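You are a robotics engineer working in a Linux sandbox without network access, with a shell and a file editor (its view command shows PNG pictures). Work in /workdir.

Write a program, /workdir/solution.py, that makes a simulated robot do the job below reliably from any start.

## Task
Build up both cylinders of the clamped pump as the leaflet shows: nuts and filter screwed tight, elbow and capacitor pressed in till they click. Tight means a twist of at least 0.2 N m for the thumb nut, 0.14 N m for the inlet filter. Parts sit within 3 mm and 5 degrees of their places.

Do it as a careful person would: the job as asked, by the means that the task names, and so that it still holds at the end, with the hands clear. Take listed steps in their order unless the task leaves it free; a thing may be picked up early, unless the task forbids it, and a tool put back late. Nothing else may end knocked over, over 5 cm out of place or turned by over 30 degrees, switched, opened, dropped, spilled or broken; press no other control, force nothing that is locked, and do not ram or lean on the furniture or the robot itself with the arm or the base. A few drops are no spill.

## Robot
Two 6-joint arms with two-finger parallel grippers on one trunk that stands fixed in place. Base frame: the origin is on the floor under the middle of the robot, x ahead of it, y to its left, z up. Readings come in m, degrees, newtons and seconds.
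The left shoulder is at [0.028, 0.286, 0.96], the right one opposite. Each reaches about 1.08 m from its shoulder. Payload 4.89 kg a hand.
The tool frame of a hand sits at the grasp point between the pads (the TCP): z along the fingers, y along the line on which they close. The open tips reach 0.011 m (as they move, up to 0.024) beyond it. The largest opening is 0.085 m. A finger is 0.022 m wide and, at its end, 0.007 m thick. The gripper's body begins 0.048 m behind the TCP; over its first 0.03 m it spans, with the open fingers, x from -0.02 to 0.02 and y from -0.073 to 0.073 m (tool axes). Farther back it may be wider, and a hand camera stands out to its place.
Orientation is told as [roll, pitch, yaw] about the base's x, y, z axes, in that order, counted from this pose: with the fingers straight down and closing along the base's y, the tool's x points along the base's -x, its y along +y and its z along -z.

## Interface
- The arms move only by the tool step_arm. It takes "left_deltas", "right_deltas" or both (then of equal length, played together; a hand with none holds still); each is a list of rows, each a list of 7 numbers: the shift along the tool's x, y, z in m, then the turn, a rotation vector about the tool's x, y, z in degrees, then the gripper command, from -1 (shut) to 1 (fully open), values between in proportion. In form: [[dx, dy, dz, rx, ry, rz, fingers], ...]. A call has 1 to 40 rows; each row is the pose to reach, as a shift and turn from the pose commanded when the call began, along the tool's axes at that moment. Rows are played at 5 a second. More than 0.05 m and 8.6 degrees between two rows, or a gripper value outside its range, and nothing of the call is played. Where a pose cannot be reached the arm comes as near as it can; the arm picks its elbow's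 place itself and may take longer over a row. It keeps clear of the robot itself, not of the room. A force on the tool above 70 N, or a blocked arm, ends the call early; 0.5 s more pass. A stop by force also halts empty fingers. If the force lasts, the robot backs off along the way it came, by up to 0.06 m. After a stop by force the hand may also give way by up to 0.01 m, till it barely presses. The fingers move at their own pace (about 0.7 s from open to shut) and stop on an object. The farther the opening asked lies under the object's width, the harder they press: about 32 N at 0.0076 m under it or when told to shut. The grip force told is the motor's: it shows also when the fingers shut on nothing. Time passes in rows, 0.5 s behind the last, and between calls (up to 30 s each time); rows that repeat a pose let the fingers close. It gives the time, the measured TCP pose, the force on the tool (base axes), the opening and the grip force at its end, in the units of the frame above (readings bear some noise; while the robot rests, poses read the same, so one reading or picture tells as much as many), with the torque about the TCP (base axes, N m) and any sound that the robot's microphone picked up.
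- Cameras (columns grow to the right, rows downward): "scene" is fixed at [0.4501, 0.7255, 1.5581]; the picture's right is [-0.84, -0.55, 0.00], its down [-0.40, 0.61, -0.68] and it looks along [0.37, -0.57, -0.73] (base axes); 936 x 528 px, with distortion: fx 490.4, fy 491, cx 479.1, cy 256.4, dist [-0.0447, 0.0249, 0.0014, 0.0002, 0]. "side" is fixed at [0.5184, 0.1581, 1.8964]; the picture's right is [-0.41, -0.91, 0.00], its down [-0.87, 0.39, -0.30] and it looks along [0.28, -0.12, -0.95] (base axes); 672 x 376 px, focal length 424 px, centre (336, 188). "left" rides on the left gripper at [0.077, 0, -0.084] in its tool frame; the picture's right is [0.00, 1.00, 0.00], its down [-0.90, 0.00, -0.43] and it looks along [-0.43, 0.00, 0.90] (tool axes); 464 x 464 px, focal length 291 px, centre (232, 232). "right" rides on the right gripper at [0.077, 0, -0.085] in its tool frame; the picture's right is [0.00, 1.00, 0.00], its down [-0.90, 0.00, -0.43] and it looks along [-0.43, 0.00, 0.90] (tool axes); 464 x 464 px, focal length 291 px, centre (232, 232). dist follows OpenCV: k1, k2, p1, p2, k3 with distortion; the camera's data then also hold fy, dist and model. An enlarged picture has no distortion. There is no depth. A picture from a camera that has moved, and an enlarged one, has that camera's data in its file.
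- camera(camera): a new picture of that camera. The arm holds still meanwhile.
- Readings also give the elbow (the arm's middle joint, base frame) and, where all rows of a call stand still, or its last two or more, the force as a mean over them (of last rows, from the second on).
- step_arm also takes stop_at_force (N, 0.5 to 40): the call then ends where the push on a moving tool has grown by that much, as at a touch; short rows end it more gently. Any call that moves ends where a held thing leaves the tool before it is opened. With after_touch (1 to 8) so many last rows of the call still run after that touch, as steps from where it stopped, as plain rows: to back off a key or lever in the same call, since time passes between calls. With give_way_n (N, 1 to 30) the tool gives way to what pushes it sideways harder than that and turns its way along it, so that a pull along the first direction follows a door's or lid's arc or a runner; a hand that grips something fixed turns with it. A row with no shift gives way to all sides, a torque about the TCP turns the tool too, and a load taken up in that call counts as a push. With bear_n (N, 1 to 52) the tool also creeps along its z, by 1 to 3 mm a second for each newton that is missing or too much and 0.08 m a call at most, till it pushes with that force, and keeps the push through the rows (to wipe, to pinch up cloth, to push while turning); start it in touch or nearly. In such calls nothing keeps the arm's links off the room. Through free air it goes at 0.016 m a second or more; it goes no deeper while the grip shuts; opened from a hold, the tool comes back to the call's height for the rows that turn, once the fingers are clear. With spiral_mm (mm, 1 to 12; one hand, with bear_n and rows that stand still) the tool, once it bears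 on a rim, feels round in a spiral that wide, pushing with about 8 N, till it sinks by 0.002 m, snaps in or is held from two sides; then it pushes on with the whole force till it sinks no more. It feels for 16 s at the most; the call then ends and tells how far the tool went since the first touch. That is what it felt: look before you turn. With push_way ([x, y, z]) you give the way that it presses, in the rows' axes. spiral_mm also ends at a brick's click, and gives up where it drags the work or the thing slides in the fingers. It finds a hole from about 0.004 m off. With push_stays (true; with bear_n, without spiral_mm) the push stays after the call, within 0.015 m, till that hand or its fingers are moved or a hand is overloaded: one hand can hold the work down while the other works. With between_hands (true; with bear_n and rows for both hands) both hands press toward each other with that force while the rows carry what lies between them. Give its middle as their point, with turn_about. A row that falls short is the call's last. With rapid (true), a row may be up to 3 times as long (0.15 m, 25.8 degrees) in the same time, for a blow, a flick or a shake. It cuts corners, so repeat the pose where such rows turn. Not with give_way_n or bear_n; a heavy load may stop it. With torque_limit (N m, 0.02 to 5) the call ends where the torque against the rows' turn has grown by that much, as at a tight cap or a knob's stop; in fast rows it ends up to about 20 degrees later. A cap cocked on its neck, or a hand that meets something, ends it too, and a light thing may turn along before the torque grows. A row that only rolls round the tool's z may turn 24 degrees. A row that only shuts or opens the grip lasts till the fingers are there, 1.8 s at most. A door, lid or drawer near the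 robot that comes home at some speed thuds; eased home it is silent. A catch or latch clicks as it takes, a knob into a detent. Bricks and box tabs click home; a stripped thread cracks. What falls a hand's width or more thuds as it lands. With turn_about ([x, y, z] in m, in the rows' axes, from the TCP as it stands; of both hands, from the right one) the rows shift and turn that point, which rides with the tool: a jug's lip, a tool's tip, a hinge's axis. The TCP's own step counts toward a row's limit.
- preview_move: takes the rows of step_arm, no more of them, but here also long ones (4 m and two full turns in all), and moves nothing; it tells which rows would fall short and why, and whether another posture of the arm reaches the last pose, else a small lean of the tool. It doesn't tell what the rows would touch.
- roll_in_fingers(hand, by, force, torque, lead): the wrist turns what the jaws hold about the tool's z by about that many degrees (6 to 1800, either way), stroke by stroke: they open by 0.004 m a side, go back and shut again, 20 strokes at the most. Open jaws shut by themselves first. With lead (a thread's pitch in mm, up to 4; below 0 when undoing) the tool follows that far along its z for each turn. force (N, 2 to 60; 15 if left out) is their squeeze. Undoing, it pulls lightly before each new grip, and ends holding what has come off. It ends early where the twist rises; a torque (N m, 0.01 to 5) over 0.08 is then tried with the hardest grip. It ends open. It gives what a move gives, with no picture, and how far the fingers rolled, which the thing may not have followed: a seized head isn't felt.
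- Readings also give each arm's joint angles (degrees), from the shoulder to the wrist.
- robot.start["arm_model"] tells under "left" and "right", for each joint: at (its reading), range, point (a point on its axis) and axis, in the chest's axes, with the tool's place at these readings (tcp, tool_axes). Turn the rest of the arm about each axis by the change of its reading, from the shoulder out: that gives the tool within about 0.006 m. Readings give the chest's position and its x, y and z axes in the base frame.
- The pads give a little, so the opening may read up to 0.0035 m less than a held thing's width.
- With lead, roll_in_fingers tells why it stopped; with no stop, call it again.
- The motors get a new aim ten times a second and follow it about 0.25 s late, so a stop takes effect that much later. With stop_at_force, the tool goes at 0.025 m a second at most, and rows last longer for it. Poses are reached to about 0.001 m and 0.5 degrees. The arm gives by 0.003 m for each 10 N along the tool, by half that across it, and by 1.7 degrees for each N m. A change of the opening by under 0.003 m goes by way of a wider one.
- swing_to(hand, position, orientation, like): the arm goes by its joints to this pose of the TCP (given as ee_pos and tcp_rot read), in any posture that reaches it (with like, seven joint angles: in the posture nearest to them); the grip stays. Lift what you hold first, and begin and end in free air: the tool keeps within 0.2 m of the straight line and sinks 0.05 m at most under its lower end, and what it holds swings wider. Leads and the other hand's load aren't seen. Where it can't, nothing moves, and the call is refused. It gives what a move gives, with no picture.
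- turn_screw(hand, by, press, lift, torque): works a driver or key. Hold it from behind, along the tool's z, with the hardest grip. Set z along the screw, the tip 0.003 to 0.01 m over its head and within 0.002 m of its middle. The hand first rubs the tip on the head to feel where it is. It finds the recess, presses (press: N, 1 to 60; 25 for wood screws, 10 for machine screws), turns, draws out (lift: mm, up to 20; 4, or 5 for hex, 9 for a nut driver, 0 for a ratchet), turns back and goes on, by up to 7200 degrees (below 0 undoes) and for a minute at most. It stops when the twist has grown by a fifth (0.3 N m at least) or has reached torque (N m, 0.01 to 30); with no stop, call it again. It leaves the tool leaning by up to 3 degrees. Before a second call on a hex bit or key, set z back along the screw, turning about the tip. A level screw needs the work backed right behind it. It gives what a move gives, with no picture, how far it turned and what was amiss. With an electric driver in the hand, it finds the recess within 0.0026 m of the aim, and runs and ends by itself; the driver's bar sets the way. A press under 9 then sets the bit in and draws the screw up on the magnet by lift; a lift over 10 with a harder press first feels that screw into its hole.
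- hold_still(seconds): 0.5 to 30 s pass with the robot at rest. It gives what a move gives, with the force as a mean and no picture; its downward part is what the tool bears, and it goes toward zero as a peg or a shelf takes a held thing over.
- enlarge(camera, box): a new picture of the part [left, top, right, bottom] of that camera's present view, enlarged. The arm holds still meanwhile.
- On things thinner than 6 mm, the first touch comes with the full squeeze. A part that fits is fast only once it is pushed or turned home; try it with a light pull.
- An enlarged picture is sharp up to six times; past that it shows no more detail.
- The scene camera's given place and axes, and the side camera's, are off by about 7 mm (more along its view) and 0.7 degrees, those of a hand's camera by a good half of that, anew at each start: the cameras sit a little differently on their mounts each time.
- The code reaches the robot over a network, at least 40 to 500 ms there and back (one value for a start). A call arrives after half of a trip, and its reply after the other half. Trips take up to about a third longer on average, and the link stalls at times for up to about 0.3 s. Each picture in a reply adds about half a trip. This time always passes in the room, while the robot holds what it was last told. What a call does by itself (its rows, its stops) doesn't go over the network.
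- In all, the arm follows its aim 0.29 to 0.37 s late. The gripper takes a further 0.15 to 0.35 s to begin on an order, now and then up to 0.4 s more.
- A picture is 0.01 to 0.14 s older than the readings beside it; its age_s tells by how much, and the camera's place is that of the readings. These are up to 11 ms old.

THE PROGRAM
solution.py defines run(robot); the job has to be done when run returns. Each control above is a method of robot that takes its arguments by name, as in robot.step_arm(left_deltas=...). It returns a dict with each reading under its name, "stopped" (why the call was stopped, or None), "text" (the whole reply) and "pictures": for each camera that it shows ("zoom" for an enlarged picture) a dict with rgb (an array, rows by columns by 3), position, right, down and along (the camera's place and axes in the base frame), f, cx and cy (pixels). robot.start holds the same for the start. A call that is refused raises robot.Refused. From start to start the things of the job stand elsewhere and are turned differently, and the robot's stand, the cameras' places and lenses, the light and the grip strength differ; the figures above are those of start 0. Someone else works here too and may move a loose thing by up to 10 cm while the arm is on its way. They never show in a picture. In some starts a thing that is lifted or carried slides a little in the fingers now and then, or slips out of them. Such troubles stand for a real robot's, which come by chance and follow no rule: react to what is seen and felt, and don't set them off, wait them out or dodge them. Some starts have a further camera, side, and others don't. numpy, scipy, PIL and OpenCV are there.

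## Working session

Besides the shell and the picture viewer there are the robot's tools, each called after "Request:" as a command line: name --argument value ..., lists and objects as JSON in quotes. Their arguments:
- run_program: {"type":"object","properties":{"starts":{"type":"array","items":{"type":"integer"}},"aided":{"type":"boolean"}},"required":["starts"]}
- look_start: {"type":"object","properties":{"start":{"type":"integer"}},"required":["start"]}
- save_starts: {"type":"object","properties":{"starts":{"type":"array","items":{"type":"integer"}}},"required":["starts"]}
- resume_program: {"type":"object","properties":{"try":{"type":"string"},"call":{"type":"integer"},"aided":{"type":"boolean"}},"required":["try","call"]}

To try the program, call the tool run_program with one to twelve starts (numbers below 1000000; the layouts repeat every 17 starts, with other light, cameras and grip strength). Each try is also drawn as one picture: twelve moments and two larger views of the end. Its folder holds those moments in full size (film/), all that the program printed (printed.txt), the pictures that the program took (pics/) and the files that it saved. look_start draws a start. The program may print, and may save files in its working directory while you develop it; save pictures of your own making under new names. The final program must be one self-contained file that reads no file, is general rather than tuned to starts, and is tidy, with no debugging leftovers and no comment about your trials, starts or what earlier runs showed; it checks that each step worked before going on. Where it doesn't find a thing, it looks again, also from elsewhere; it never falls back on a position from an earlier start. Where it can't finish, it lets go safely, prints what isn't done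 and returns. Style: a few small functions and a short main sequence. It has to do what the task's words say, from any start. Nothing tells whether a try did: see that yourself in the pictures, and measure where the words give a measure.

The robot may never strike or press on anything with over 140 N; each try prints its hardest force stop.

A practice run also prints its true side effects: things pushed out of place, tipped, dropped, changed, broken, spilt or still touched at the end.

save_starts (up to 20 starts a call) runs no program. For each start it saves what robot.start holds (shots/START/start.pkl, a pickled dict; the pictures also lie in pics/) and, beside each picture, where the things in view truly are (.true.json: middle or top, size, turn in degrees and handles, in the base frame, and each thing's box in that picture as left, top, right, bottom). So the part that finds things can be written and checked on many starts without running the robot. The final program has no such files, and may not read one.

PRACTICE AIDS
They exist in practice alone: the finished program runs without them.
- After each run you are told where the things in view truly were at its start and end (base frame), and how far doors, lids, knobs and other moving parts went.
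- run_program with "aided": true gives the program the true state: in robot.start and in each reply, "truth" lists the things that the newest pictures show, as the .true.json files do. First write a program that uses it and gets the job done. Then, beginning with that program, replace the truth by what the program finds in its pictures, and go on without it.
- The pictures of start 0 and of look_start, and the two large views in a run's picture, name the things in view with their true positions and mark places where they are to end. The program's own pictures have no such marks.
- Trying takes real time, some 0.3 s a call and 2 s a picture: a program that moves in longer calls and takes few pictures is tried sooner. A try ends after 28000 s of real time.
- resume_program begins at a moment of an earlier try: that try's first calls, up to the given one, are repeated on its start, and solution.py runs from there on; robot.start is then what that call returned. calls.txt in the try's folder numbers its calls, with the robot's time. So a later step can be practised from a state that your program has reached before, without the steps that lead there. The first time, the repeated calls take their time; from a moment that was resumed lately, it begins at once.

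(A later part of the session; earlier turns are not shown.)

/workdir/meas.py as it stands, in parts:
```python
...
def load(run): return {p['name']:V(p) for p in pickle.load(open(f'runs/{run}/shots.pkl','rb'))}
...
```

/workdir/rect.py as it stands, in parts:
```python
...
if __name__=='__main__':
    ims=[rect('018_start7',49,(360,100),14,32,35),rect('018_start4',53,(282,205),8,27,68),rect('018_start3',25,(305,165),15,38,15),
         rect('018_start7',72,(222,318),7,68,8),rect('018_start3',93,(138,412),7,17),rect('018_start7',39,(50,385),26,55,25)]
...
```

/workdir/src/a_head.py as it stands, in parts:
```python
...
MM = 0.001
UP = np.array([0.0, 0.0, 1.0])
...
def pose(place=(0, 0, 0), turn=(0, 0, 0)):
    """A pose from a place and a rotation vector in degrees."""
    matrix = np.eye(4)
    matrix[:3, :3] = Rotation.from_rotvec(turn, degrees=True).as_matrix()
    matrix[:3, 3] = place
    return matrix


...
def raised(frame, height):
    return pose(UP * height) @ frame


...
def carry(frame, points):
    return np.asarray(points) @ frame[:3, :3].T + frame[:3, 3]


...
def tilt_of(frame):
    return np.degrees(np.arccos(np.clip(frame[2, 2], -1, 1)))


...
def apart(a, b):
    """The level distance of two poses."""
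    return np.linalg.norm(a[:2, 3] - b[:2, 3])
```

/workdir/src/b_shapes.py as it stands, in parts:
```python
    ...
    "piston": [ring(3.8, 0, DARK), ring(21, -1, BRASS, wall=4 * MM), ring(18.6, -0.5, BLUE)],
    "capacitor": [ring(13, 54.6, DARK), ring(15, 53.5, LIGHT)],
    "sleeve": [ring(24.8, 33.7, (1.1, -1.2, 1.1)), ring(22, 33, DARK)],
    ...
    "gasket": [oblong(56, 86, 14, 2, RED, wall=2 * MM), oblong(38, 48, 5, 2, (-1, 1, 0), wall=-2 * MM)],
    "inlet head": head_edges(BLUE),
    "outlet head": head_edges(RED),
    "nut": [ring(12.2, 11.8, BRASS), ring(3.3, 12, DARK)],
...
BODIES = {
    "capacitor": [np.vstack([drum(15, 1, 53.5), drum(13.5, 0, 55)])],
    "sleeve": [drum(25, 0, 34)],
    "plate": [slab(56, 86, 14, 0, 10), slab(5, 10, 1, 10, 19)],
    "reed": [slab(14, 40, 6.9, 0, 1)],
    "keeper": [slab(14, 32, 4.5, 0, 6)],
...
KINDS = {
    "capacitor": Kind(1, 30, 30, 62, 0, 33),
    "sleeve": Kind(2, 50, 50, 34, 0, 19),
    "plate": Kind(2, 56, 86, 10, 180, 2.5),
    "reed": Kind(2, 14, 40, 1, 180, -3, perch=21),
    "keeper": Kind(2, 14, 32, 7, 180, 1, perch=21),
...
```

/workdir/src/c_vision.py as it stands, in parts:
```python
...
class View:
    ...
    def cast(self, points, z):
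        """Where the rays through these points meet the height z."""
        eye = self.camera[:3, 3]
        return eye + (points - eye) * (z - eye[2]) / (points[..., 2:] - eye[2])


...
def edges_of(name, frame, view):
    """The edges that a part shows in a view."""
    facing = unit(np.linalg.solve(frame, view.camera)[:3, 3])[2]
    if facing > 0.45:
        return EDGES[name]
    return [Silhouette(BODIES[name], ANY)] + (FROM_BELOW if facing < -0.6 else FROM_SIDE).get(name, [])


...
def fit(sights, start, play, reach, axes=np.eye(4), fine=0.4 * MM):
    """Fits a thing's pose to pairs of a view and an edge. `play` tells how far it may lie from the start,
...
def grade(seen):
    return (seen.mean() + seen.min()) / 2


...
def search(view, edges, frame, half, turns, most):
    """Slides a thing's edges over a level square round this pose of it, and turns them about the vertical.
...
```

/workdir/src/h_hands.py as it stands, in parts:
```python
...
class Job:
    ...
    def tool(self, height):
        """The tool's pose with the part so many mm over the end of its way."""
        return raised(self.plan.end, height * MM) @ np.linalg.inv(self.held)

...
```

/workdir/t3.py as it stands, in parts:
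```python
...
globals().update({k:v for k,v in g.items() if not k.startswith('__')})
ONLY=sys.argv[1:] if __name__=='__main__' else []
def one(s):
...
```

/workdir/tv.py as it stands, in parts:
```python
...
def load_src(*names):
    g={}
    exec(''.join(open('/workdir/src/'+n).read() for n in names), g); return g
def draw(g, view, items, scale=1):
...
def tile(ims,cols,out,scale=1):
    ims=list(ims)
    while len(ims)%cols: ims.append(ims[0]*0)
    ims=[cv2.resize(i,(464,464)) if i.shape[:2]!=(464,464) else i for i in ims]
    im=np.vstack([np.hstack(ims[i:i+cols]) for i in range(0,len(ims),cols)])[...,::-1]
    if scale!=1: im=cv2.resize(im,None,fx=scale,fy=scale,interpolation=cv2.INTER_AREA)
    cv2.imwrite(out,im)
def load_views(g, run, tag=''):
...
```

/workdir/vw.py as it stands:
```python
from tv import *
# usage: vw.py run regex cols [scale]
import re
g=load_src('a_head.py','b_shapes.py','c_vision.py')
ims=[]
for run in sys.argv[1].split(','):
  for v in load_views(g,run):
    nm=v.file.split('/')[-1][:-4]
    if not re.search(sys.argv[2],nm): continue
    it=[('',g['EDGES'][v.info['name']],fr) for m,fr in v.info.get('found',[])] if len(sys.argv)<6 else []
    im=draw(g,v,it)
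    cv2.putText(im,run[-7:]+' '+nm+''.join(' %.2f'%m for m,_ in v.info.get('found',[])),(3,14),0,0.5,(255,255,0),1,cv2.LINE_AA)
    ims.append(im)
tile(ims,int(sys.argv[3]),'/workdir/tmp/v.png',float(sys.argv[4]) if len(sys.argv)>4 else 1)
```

View /workdir/tmp/v.png

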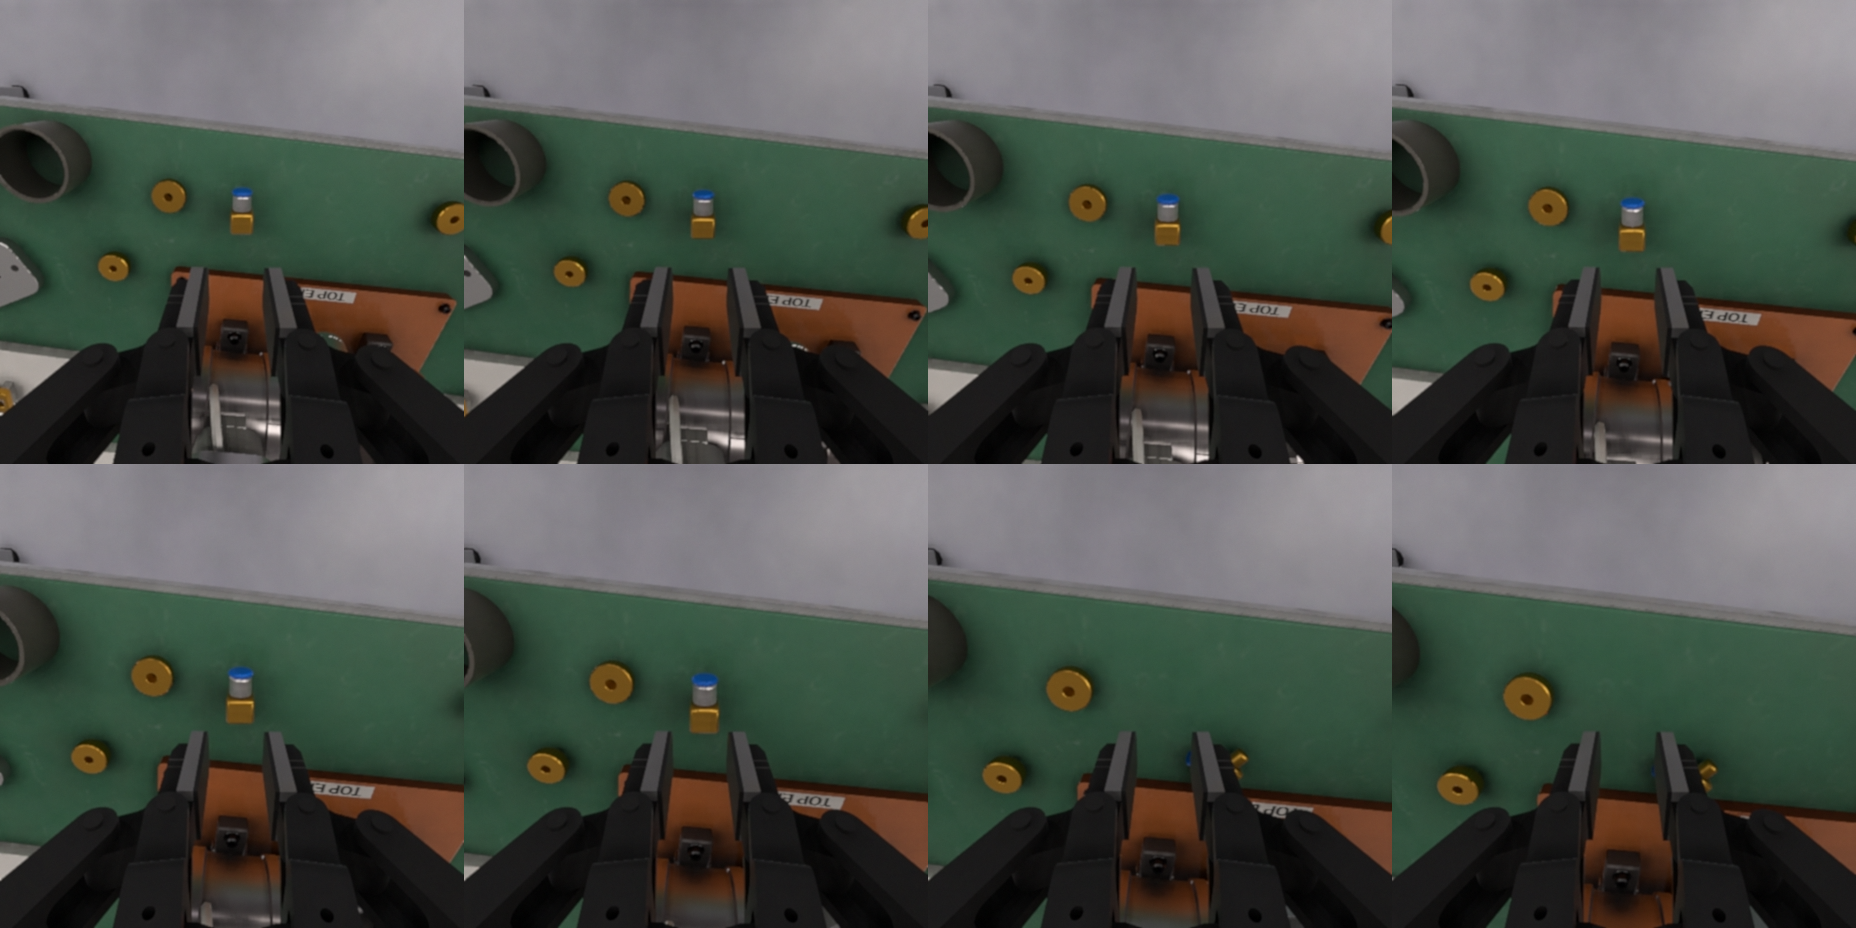

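```bash
cd /workdir && export OMP_NUM_THREADS=1 && cat > t16.py <<'E'
from tv import *
import glob
g=load_src('a_head.py','b_shapes.py','c_vision.py')
globals().update({k:v for k,v in g.items() if not k.startswith('__')})
np.set_printoptions(suppress=True,linewidth=200)
runs=[r.split('/')[-1] for r in sorted(glob.glob('runs/01[3-8]_*'))]
n=0
for r in runs:
    for v in load_views(g,r,'hand'):
        i=v.info; n+=1
        if 'tool' not in i: continue
        fr=i['frame']; ft=i['found'][0][1]; tool=i['tool']
        d=(np.linalg.inv(tool)@ft-np.linalg.inv(tool)@fr)[:3,3]*1e3
        rot=Rotation.from_matrix((np.linalg.inv(tool)@ft)[:3,:3]@(np.linalg.inv(tool)@fr)[:3,:3].T).as_rotvec(degrees=True)
        T=i.get('truth') or []
        T=T.get('things',[]) if isinstance(T,dict) else T
        mid=carry(fr,(0,0,{'plate':9.5,'pipe':20.5}.get(i['name'],KINDS[i['name']].height/2)*MM))
        tt=[t for t in T if np.linalg.norm(np.array(t['centre'])-mid)<0.03 and i['name'].split()[-1] in t['name'].split()[-1]]
        td=(tool[:3,:3].T@(np.array(tt[0]['centre'])-mid)*1e3).round(1) if tt else None
        if np.abs(d).max()>2.2 or np.abs(rot).max()>3 or i['found'][0][0]<0.35 or (tt and np.abs(td).max()>2.5):
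            print(r,v.file.split('/')[-1][:-4],'g%.2f'%i['found'][0][0],'fit',d.round(1),rot.round(0),'true',td,tt[0]['tilt'] if tt else '', 'exp tilt %.0f'%tilt_of(fr), 'lean %.0f'%(180-tilt_of(tool)))
print(n)
E
python t16.py
```

```text
017_start0 070_hand_outlet_head g0.06 fit [ 0.1 -0.2 -0.7] [-0.  0.  0.] true [ 0.2 14.4 21.7] 0 exp tilt 0 lean 0
017_start1001 064_hand_plate g0.81 fit [ 0.1 -0.   2.3] [-0.  0.  0.] true [-0.2  0.3  2.2] 0 exp tilt 0 lean 0
017_start1015 048_hand_sleeve g0.54 fit [-2.6  0.2 -1.3] [ 0. -4. -0.] true [-1.7  0.2  0.1] 0 exp tilt 0 lean 7
017_start1015 049_hand_sleeve g0.10 fit [-0.4  0.2 -0.2] [ 0.  1. -0.] true [ 4.6 -0.  -1.3] 57 exp tilt 0 lean 3
017_start1015 052_hand_sleeve g0.07 fit [0.4 0.1 1. ] [ 0. -1. -0.] true [  0.3  -0.7 -13.2] 65 exp tilt 0 lean 4
017_start5 054_hand_keeper g0.80 fit [-1.1 -0.2  1.1] [-0. -3.  0.] true [-0.4  0.5  0.7] 0 exp tilt 0 lean 0
017_start5 094_hand_nut g0.98 fit [-1.3 -0.2  2.5] [-0.  0.  0.] true [-0.6 -0.1  0. ] 0 exp tilt 0 lean 35
017_start5 114_hand_pipe g0.76 fit [ 0.5 -0.2  0.8] [-0.  0. -0.] true [-2.8  0.7  1.1] 1 exp tilt 0 lean 0
017_start5 115_hand_pipe g0.48 fit [0.5 0.3 0.4] [ 0. -1. -0.] true [-3.9  0.5  0.1] 1 exp tilt 0 lean 0
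017_start9 055_hand_keeper g0.82 fit [-0.3  0.3  1.3] [ 0. -3.  0.] true [ 0.2 -0.  -1. ] 0 exp tilt 0 lean 0
017_start9 059_hand_keeper g0.73 fit [-0.4  0.3  1.3] [ 0. -3.  0.] true [ 0.2 -0.4 -1. ] 1 exp tilt 0 lean 0
017_start9 104_hand_pipe g0.42 fit [ 0.2 -0.3  0.3] [-0. -2.  0.] true [-4.4 -0.7 -1.5] 1 exp tilt 0 lean 6
018_start7 070_hand_pipe g0.63 fit [1.3 0.1 0.7] [-0. -0. -0.] true [-2.9 -0.4  2.3] 1 exp tilt 0 lean 28
209
```

```bash
cd /workdir && export OMP_NUM_THREADS=1 && cat > t17.py <<'E'
from tv import *
import glob
g=load_src('a_head.py','b_shapes.py','c_vision.py')
globals().update({k:v for k,v in g.items() if not k.startswith('__')})
np.set_printoptions(suppress=True,linewidth=200)
cv2.setNumThreads(1)
def size_of(name):
    kind = KINDS[name]
    return max(np.hypot(kind.width, kind.length * (kind.turns > 0)), kind.height) / 2 * MM
def middle_of(name, frame):
    return carry(frame, (0, 0, KINDS[name].height / 2 * MM))
SIDE, END, OVER = (90,0,0),(0,90,0),(180,0,0)
ATT={'capacitor':[SIDE],'sleeve':[SIDE],'plate':[OVER,SIDE,END],'reed':[],'keeper':[OVER,END],'gasket':[],
 'inlet head':[OVER,SIDE,END,(0,-90,0)],'outlet head':[OVER,SIDE,END,(0,-90,0)],'nut':[OVER,SIDE],'filter':[SIDE,OVER],'elbow':[END,(0,-90,0),SIDE,OVER,(-35,0,0)],'pipe':[END]}
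def resting(name,turn):
    frame=pose(turn=turn)
    return raised(frame,-carry(frame,np.vstack(BODIES[name]))[:,2].min())
def sights(name,frame,views):
    return [(v,e) for v in views for e in edges_of(name,frame,v)]
def guesses(view,name,centre,half):
    out=[]
    for turn,h in product([(0,0,0)]+ATT[name],(0,0.015)):
        frame=pose(centre+h*UP)@resting(name,turn)
        turns=KINDS[name].turns if turn in((0,0,0),OVER) else 360
        starts,cell=search(view,edges_of(name,frame,view)[:2],frame,half,turns,3)
        for sc,st in starts:
            fr,seen=fit(sights(name,st,[view]),st,(0.01,0.01,0.004,8,8,10),2*cell)
            out.append((grade(seen),sc,turn,fr))
    return sorted(out,key=lambda o:-o[0])
def verify(name,frame,views):
    best=[]
    mid=middle_of(name,frame)
    for dz in np.arange(-0.02,0.021,0.005):
        st=pose(views[0].cast(mid,mid[2]+dz)-mid)@frame
        fr,seen=fit(sights(name,st,views),st,(0.01,0.01,0.01,10,10,10),3*MM)
        best.append((grade(seen),fr,seen))
    return max(best,key=lambda b:b[0])
def one(a):
    r,k=a
    A=load_views(g,r,'drop0')[k]; B=load_views(g,r,'drop1')[k]
    name=A.info['name']; t=time.time()
    gs=guesses(A,name,A.info['spot'],0.14); t1=time.time()-t
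    res=[]
    for mark,sc,turn,fr in gs[:6]:
        m2,f2,seen=verify(name,fr,[A,B]); res.append((m2,mark,sc,turn,f2,seen))
    res.sort(key=lambda o:-o[0])
    T=A.info['truth']; T=T.get('things',[]) if isinstance(T,dict) else T
    line='%s %2d %-11s %.0fs/%.0fs '%(r[-1],k,name,t1,time.time()-t)
    kept=[]
    for m2,mark,sc,turn,f2,seen in res:
        if any(apart(f2,q)<0.02 and abs(tilt_of(f2)-tilt_of(q))<30 for q in kept): continue
        kept.append(f2)
        mid=carry(f2,(0,0,{'plate':9.5,'pipe':20.5}.get(name,KINDS[name].height/2)*MM))
        tt=[t for t in T if np.linalg.norm(np.array(t['centre'])-mid)<0.015 and name.split()[-1] in t['name'].split()[-1]]
        low=carry(f2,np.vstack(BODIES[name]))[:,2].min()-0.72
        if len(kept)<=2: line+='| %.2f (%.2f %.2f) t%.0f low%.1f %s '%(m2,mark,sc,tilt_of(f2),low*1e3,(((mid-tt[0]['centre'])*1e3).round().tolist(),tt[0]['tilt']) if tt else '')
    ims=[draw(g,v,[('%.2f'%res[0][0],edges_of(name,res[0][4],v),res[0][4])]) for v in (A,B)] if res else [A.rgb,B.rgb]
    return line,ims
if __name__=='__main__':
    from multiprocessing import Pool
    jobs=[(r,k) for r in ('018_start3','018_start4','018_start7') for k,v in enumerate(load_views(g,r,'drop0')) if len(sys.argv)<2 or v.info['name'] in sys.argv[1:]]
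    I=[]
    with Pool(2) as p:
        for line,ims in p.imap(one,jobs): print(line,flush=True); I+=ims
    pickle.dump(I,open('tmp/ims.pkl','wb'))
E
time python t17.py
```

```text
3  0 capacitor   1s/6s | 0.73 (0.70 0.78) t89 low-0.6  | 0.50 (0.46 0.53) t91 low-0.1  
3  1 sleeve      1s/4s | 0.96 (0.92 0.82) t0 low-0.1 ([-0.0, 0.0, 0.0], 0) | 0.35 (0.38 0.43) t91 low15.5  
3  2 plate       2s/6s | 0.96 (1.00 0.79) t0 low-0.0 ([-0.0, -0.0, -0.0], 0) | 0.77 (0.88 0.73) t180 low-8.7 ([-0.0, 0.0, -9.0], 0) 
3  3 inlet head  3s/7s | 0.99 (1.00 0.81) t0 low-0.4 ([-0.0, 0.0, -0.0], 0) | 0.96 (0.95 0.67) t179 low-4.0 ([-0.0, 0.0, -4.0], 0) 
3  4 nut         2s/4s | 1.00 (1.00 0.90) t2 low-1.1 ([1.0, 0.0, -1.0], 0) | 0.70 (1.00 0.87) t177 low-1.2 ([1.0, 0.0, -1.0], 0) 
3  5 filter      1s/5s | 0.44 (0.48 0.40) t89 low-0.9  | 0.39 (0.44 0.41) t177 low3.9  
3  6 elbow       6s/11s | 0.31 (0.37 0.58) t40 low4.8  | 0.27 (0.42 0.28) t95 low6.5  
3  7 keeper      2s/4s | 0.97 (1.00 0.87) t2 low0.3 ([-1.0, -0.0, 1.0], 0) | 0.95 (0.98 0.81) t179 low0.4 ([-0.0, -0.0, 0.0], 0) 
3  8 reed        0s/3s | 1.00 (1.00 0.70) t1 low-1.1 ([-0.0, 0.0, -1.0], 180) | 0.19 (0.18 0.25) t4 low4.1  
3  9 gasket      0s/3s | 1.00 (1.00 0.90) t18 low0.0 ([0.0, -1.0, -0.0], 17) | 0.22 (0.23 0.32) t13 low2.0  
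3 10 pipe        2s/10s | 0.51 (0.39 0.53) t89 low-9.9  | 0.41 (0.43 0.43) t1 low-8.3  
3 11 sleeve      0s/3s | 0.88 (0.95 0.50) t90 low-0.5 ([-0.0, 0.0, -0.0], 90) | 0.62 (0.53 0.48) t90 low1.3 ([-1.0, 0.0, 1.0], 90) 
3 12 plate       2s/6s | 0.99 (1.00 0.82) t1 low-0.3 ([-0.0, 0.0, -1.0], 0) | 0.72 (0.60 0.68) t179 low-8.7 ([-1.0, 0.0, -9.0], 0) 
3 13 outlet head 3s/7s | 0.50 (0.43 0.38) t178 low-2.5  | 0.43 (0.49 0.44) t82 low-23.7  
3 14 nut         2s/5s | 0.90 (0.61 0.80) t179 low-0.8  | 0.71 (0.84 0.53) t87 low8.5  
3 15 keeper      2s/5s | 0.96 (1.00 0.80) t174 low-1.3 ([1.0, 0.0, -1.0], 0) | 0.77 (0.93 0.86) t3 low-0.3 ([1.0, 0.0, 1.0], 0) 
4  0 capacitor   1s/5s | 0.99 (1.00 0.85) t0 low0.5  | 0.11 (0.10 0.23) t88 low31.4  
4  1 sleeve      1s/3s | 0.97 (0.98 0.83) t0 low-0.6 ([-0.0, -0.0, -0.0], 0) | 0.87 (0.95 0.52) t90 low-0.3 ([-0.0, 0.0, -0.0], 90) 
4  2 plate       2s/6s | 0.10 (0.37 0.33) t91 low-15.4  | 0.09 (0.29 0.31) t96 low21.4  
4  3 inlet head  4s/7s | 0.98 (0.98 0.80) t0 low-0.3 ([0.0, 0.0, -0.0], 0) | 0.90 (0.93 0.60) t180 low-4.1 ([0.0, 0.0, -4.0], 0) 
4  4 nut         2s/5s | 0.96 (1.00 0.90) t3 low-0.3 ([1.0, 0.0, 0.0], 0) | 0.63 (1.00 0.87) t176 low-0.2 ([1.0, 0.0, 0.0], 0) 
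4  5 filter      1s/5s | 1.00 (0.76 0.77) t2 low-0.4  | 0.86 (1.00 0.79) t178 low16.4  
4  6 elbow       6s/12s | 0.61 (0.67 0.77) t6 low-15.1  | 0.60 (0.70 0.59) t92 low1.4  
4  7 keeper      2s/5s | 0.89 (0.93 0.82) t176 low0.2 ([0.0, -0.0, 0.0], 0) | 0.88 (1.00 0.88) t2 low1.2 ([-0.0, -1.0, 2.0], 0) 
4  8 reed        1s/3s | 0.84 (1.00 0.66) t5 low0.0 ([-1.0, 0.0, 0.0], 0) | 0.15 (0.11 0.34) t6 low28.8  
4  9 gasket      0s/3s | 0.52 (0.46 0.44) t18 low0.1 ([-0.0, -0.0, 0.0], 162) | 0.17 (0.18 0.20) t15 low3.9  
4 10 pipe        2s/11s | 0.60 (0.57 0.57) t96 low-6.9 ([6.0, 10.0, -6.0], 94) | 0.48 (0.51 0.59) t2 low-19.0  
4 11 sleeve      1s/3s | 0.86 (0.88 0.76) t1 low0.3 ([-0.0, -0.0, 0.0], 0) | 0.46 (0.56 0.50) t91 low0.2 ([-9.0, -5.0, 8.0], 0) 
4 12 plate       2s/7s | 0.96 (1.00 0.59) t0 low-0.1 ([-1.0, 0.0, -0.0], 0) | 0.84 (0.88 0.67) t179 low-8.7 ([-1.0, 0.0, -9.0], 0) 
4 13 outlet head 3s/7s | 0.29 (0.35 0.29) t96 low-13.2  | 0.28 (0.37 0.30) t92 low-17.8  
4 14 nut         2s/6s | 1.00 (1.00 0.87) t3 low-0.7  | 0.70 (0.85 0.83) t171 low-0.3  
4 15 keeper      2s/5s | 0.97 (0.96 0.73) t179 low12.8 ([0.0, 1.0, 0.0], 0) | 0.96 (0.91 0.54) t94 low5.4 ([4.0, -1.0, -2.0], 0) 
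7  0 capacitor   1s/5s | 0.63 (0.62 0.79) t90 low0.1  | 0.47 (0.45 0.48) t92 low-0.4  
7  1 sleeve      1s/3s | 0.99 (1.00 0.77) t0 low-0.2 ([-1.0, -0.0, -0.0], 0) | 0.43 (0.27 0.43) t92 low-12.0 ([1.0, -2.0, -4.0], 0) 
7  2 plate       2s/6s | 0.90 (1.00 0.77) t0 low-1.5 ([0.0, 1.0, -2.0], 0) | 0.73 (0.98 0.77) t179 low-10.1 ([0.0, 1.0, -11.0], 0) 
7  3 inlet head  3s/7s | 0.41 (0.35 0.29) t172 low9.2 ([-0.0, -0.0, -1.0], 171) | 0.19 (0.36 0.39) t96 low-1.8  
7  4 nut         1s/4s | 0.88 (1.00 0.87) t3 low-1.2 ([-0.0, -0.0, -1.0], 0) | 0.63 (0.53 0.84) t178 low-1.3 ([-0.0, -1.0, -1.0], 0) 
7  5 filter      1s/5s | 0.68 (0.57 0.54) t91 low1.1  | 0.43 (0.43 0.50) t89 low-2.8  
7  6 elbow       6s/10s | 0.74 (0.60 0.70) t2 low-16.1  | 0.69 (0.68 0.60) t86 low-0.6  
7  7 keeper      2s/4s | 0.80 (1.00 0.79) t178 low0.6 ([-0.0, 0.0, 0.0], 0) | 0.63 (0.81 0.85) t5 low-0.8 ([-1.0, -0.0, 1.0], 0) 
7  8 reed        1s/3s | 0.99 (1.00 0.65) t2 low-0.2 ([-0.0, -0.0, -0.0], 180) | 0.22 (0.15 0.39) t6 low20.1  
7  9 gasket      0s/3s | 1.00 (1.00 0.90) t1 low-0.7 ([-0.0, -0.0, 0.0], 180) | 0.23 (0.23 0.25) t9 low-1.2  
7 10 pipe        2s/10s | 0.35 (0.34 0.58) t83 low-8.5 ([1.0, -5.0, -6.0], 94) | 0.33 (0.31 0.60) t3 low-23.8  
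7 11 sleeve      1s/3s | 0.98 (1.00 0.77) t1 low-0.0 ([-1.0, 0.0, 0.0], 0) | 0.38 (0.30 0.43) t90 low-8.4 ([-1.0, 3.0, -0.0], 0) 
7 12 plate       1s/4s | 0.95 (1.00 0.72) t0 low0.1 ([-1.0, 0.0, -0.0], 0) | 0.87 (1.00 0.68) t179 low-8.7 ([-0.0, 0.0, -9.0], 0) 
7 13 outlet head 2s/6s | 0.85 (0.92 0.62) t179 low-4.7 ([0.0, -0.0, -4.0], 0) | 0.66 (0.81 0.79) t0 low-1.0 ([0.0, -0.0, -1.0], 0) 
7 14 nut         2s/5s | 0.74 (0.77 0.44) t88 low9.4  | 0.51 (0.98 0.84) t9 low-4.6  
7 15 keeper      2s/4s | 0.83 (0.82 0.79) t180 low0.8 ([0.0, 0.0, 0.0], 0) | 0.76 (0.82 0.86) t4 low0.5 ([-0.0, -0.0, 2.0], 0) 
real	2m23.050s
user	4m32.319s
sys	0m1.569s
```

```bash
cd /workdir && export OMP_NUM_THREADS=1 && python -c "
from tv import *
I=pickle.load(open('tmp/ims.pkl','rb'))
sel=[0,5,10,14,16+6,16+10,32+0,32+3,32+5,32+6,32+10,32+14]
tile([I[2*k+j] for k in sel for j in (0,1)],6,'tmp/v.png',0.72)"
```

```text
(no output)
```

View /workdir/tmp/v.png

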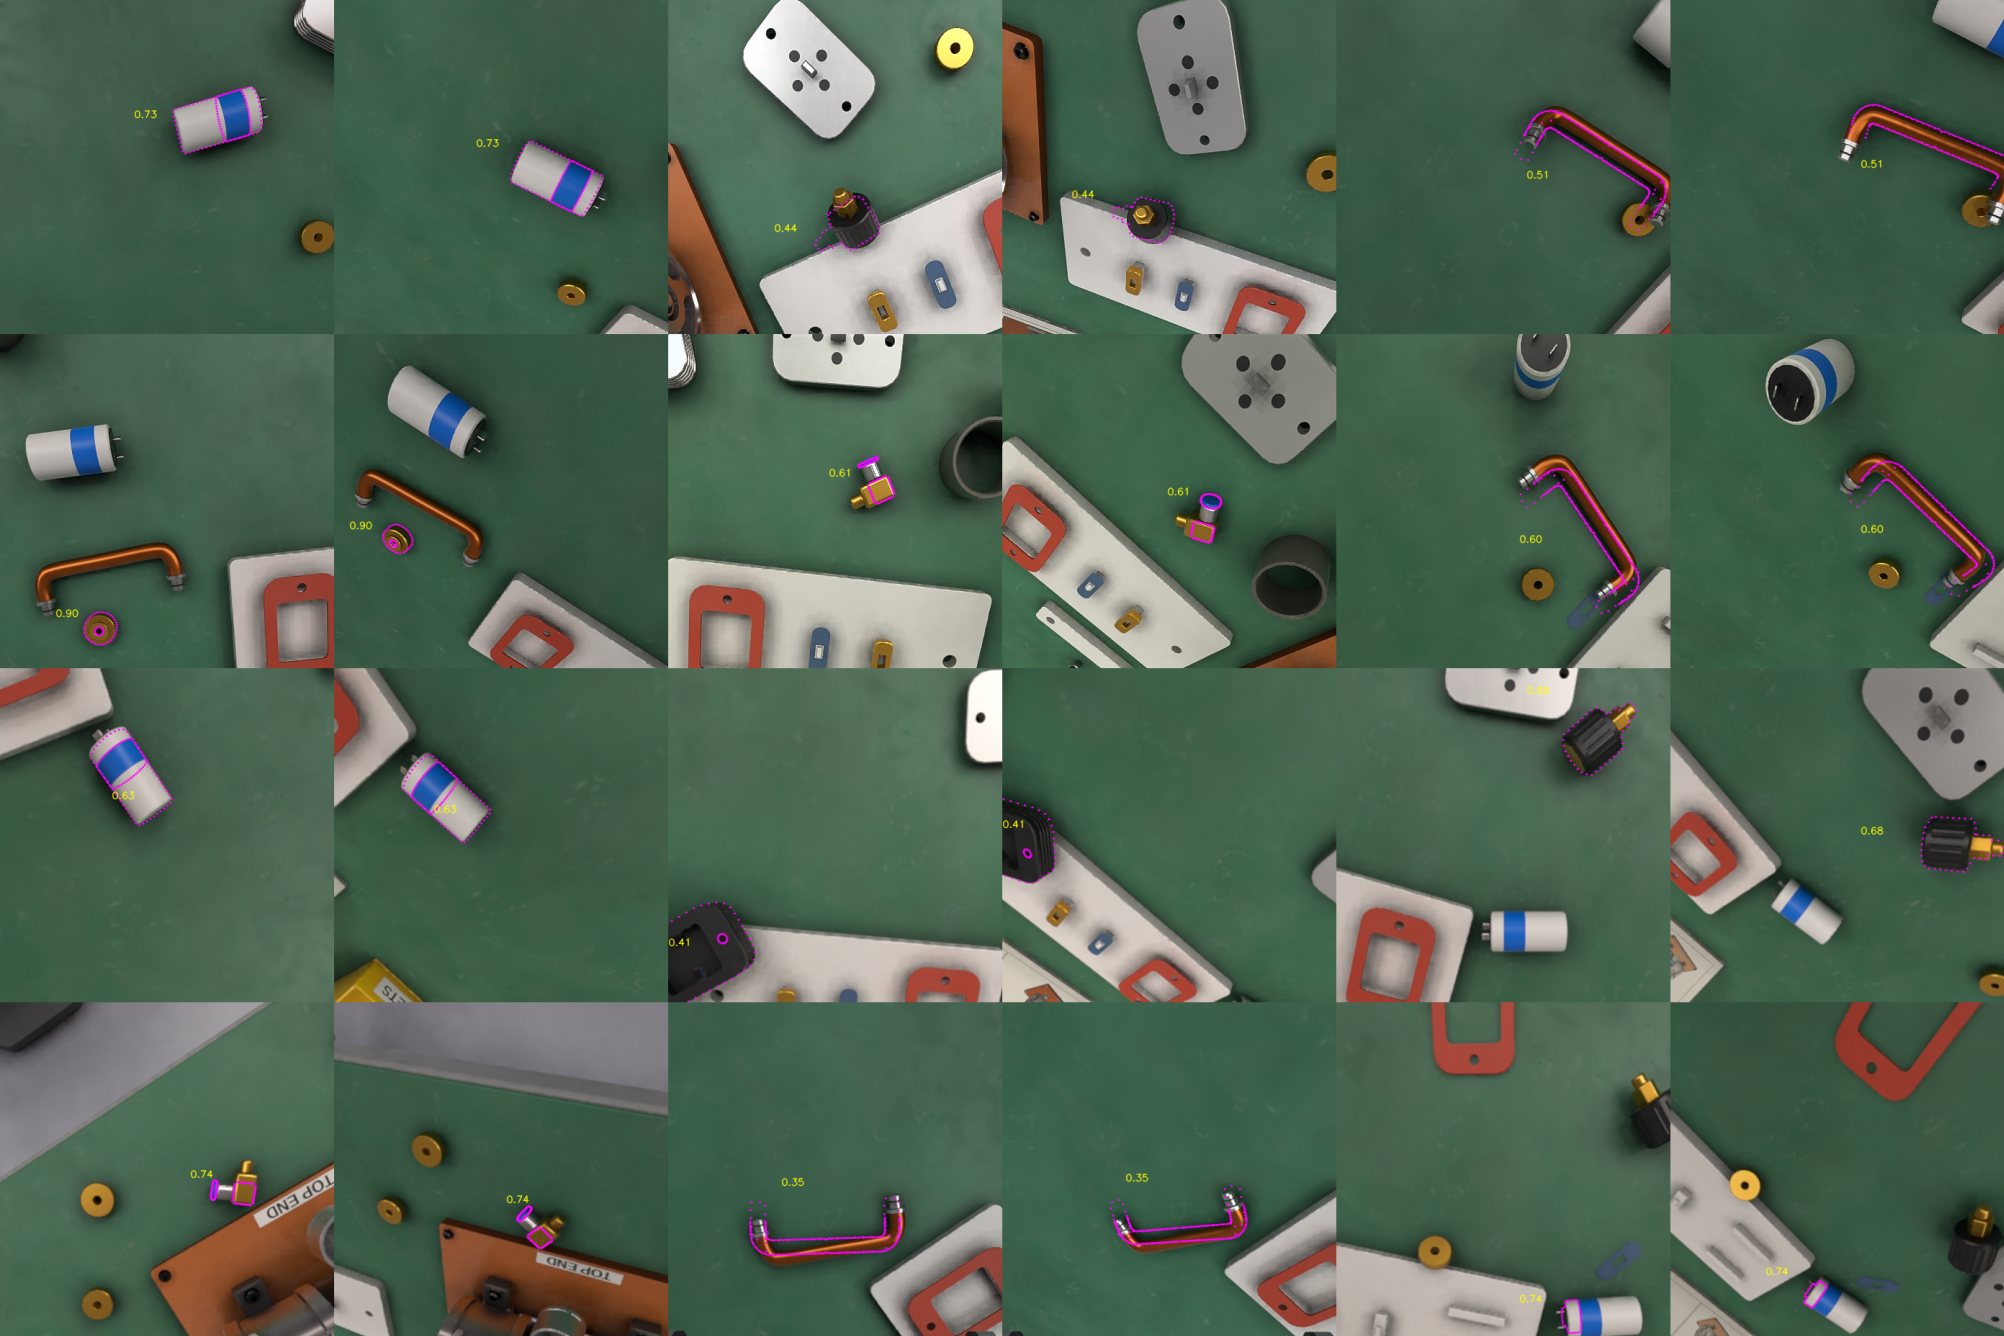

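```bash
cd /workdir && export OMP_NUM_THREADS=1 && python vw.py 018_start3,018_start4,018_start7 'held_(keeper|filter|elbow|nut|pipe|capa)' 6 0.72 x
```

```text
(no output)
```

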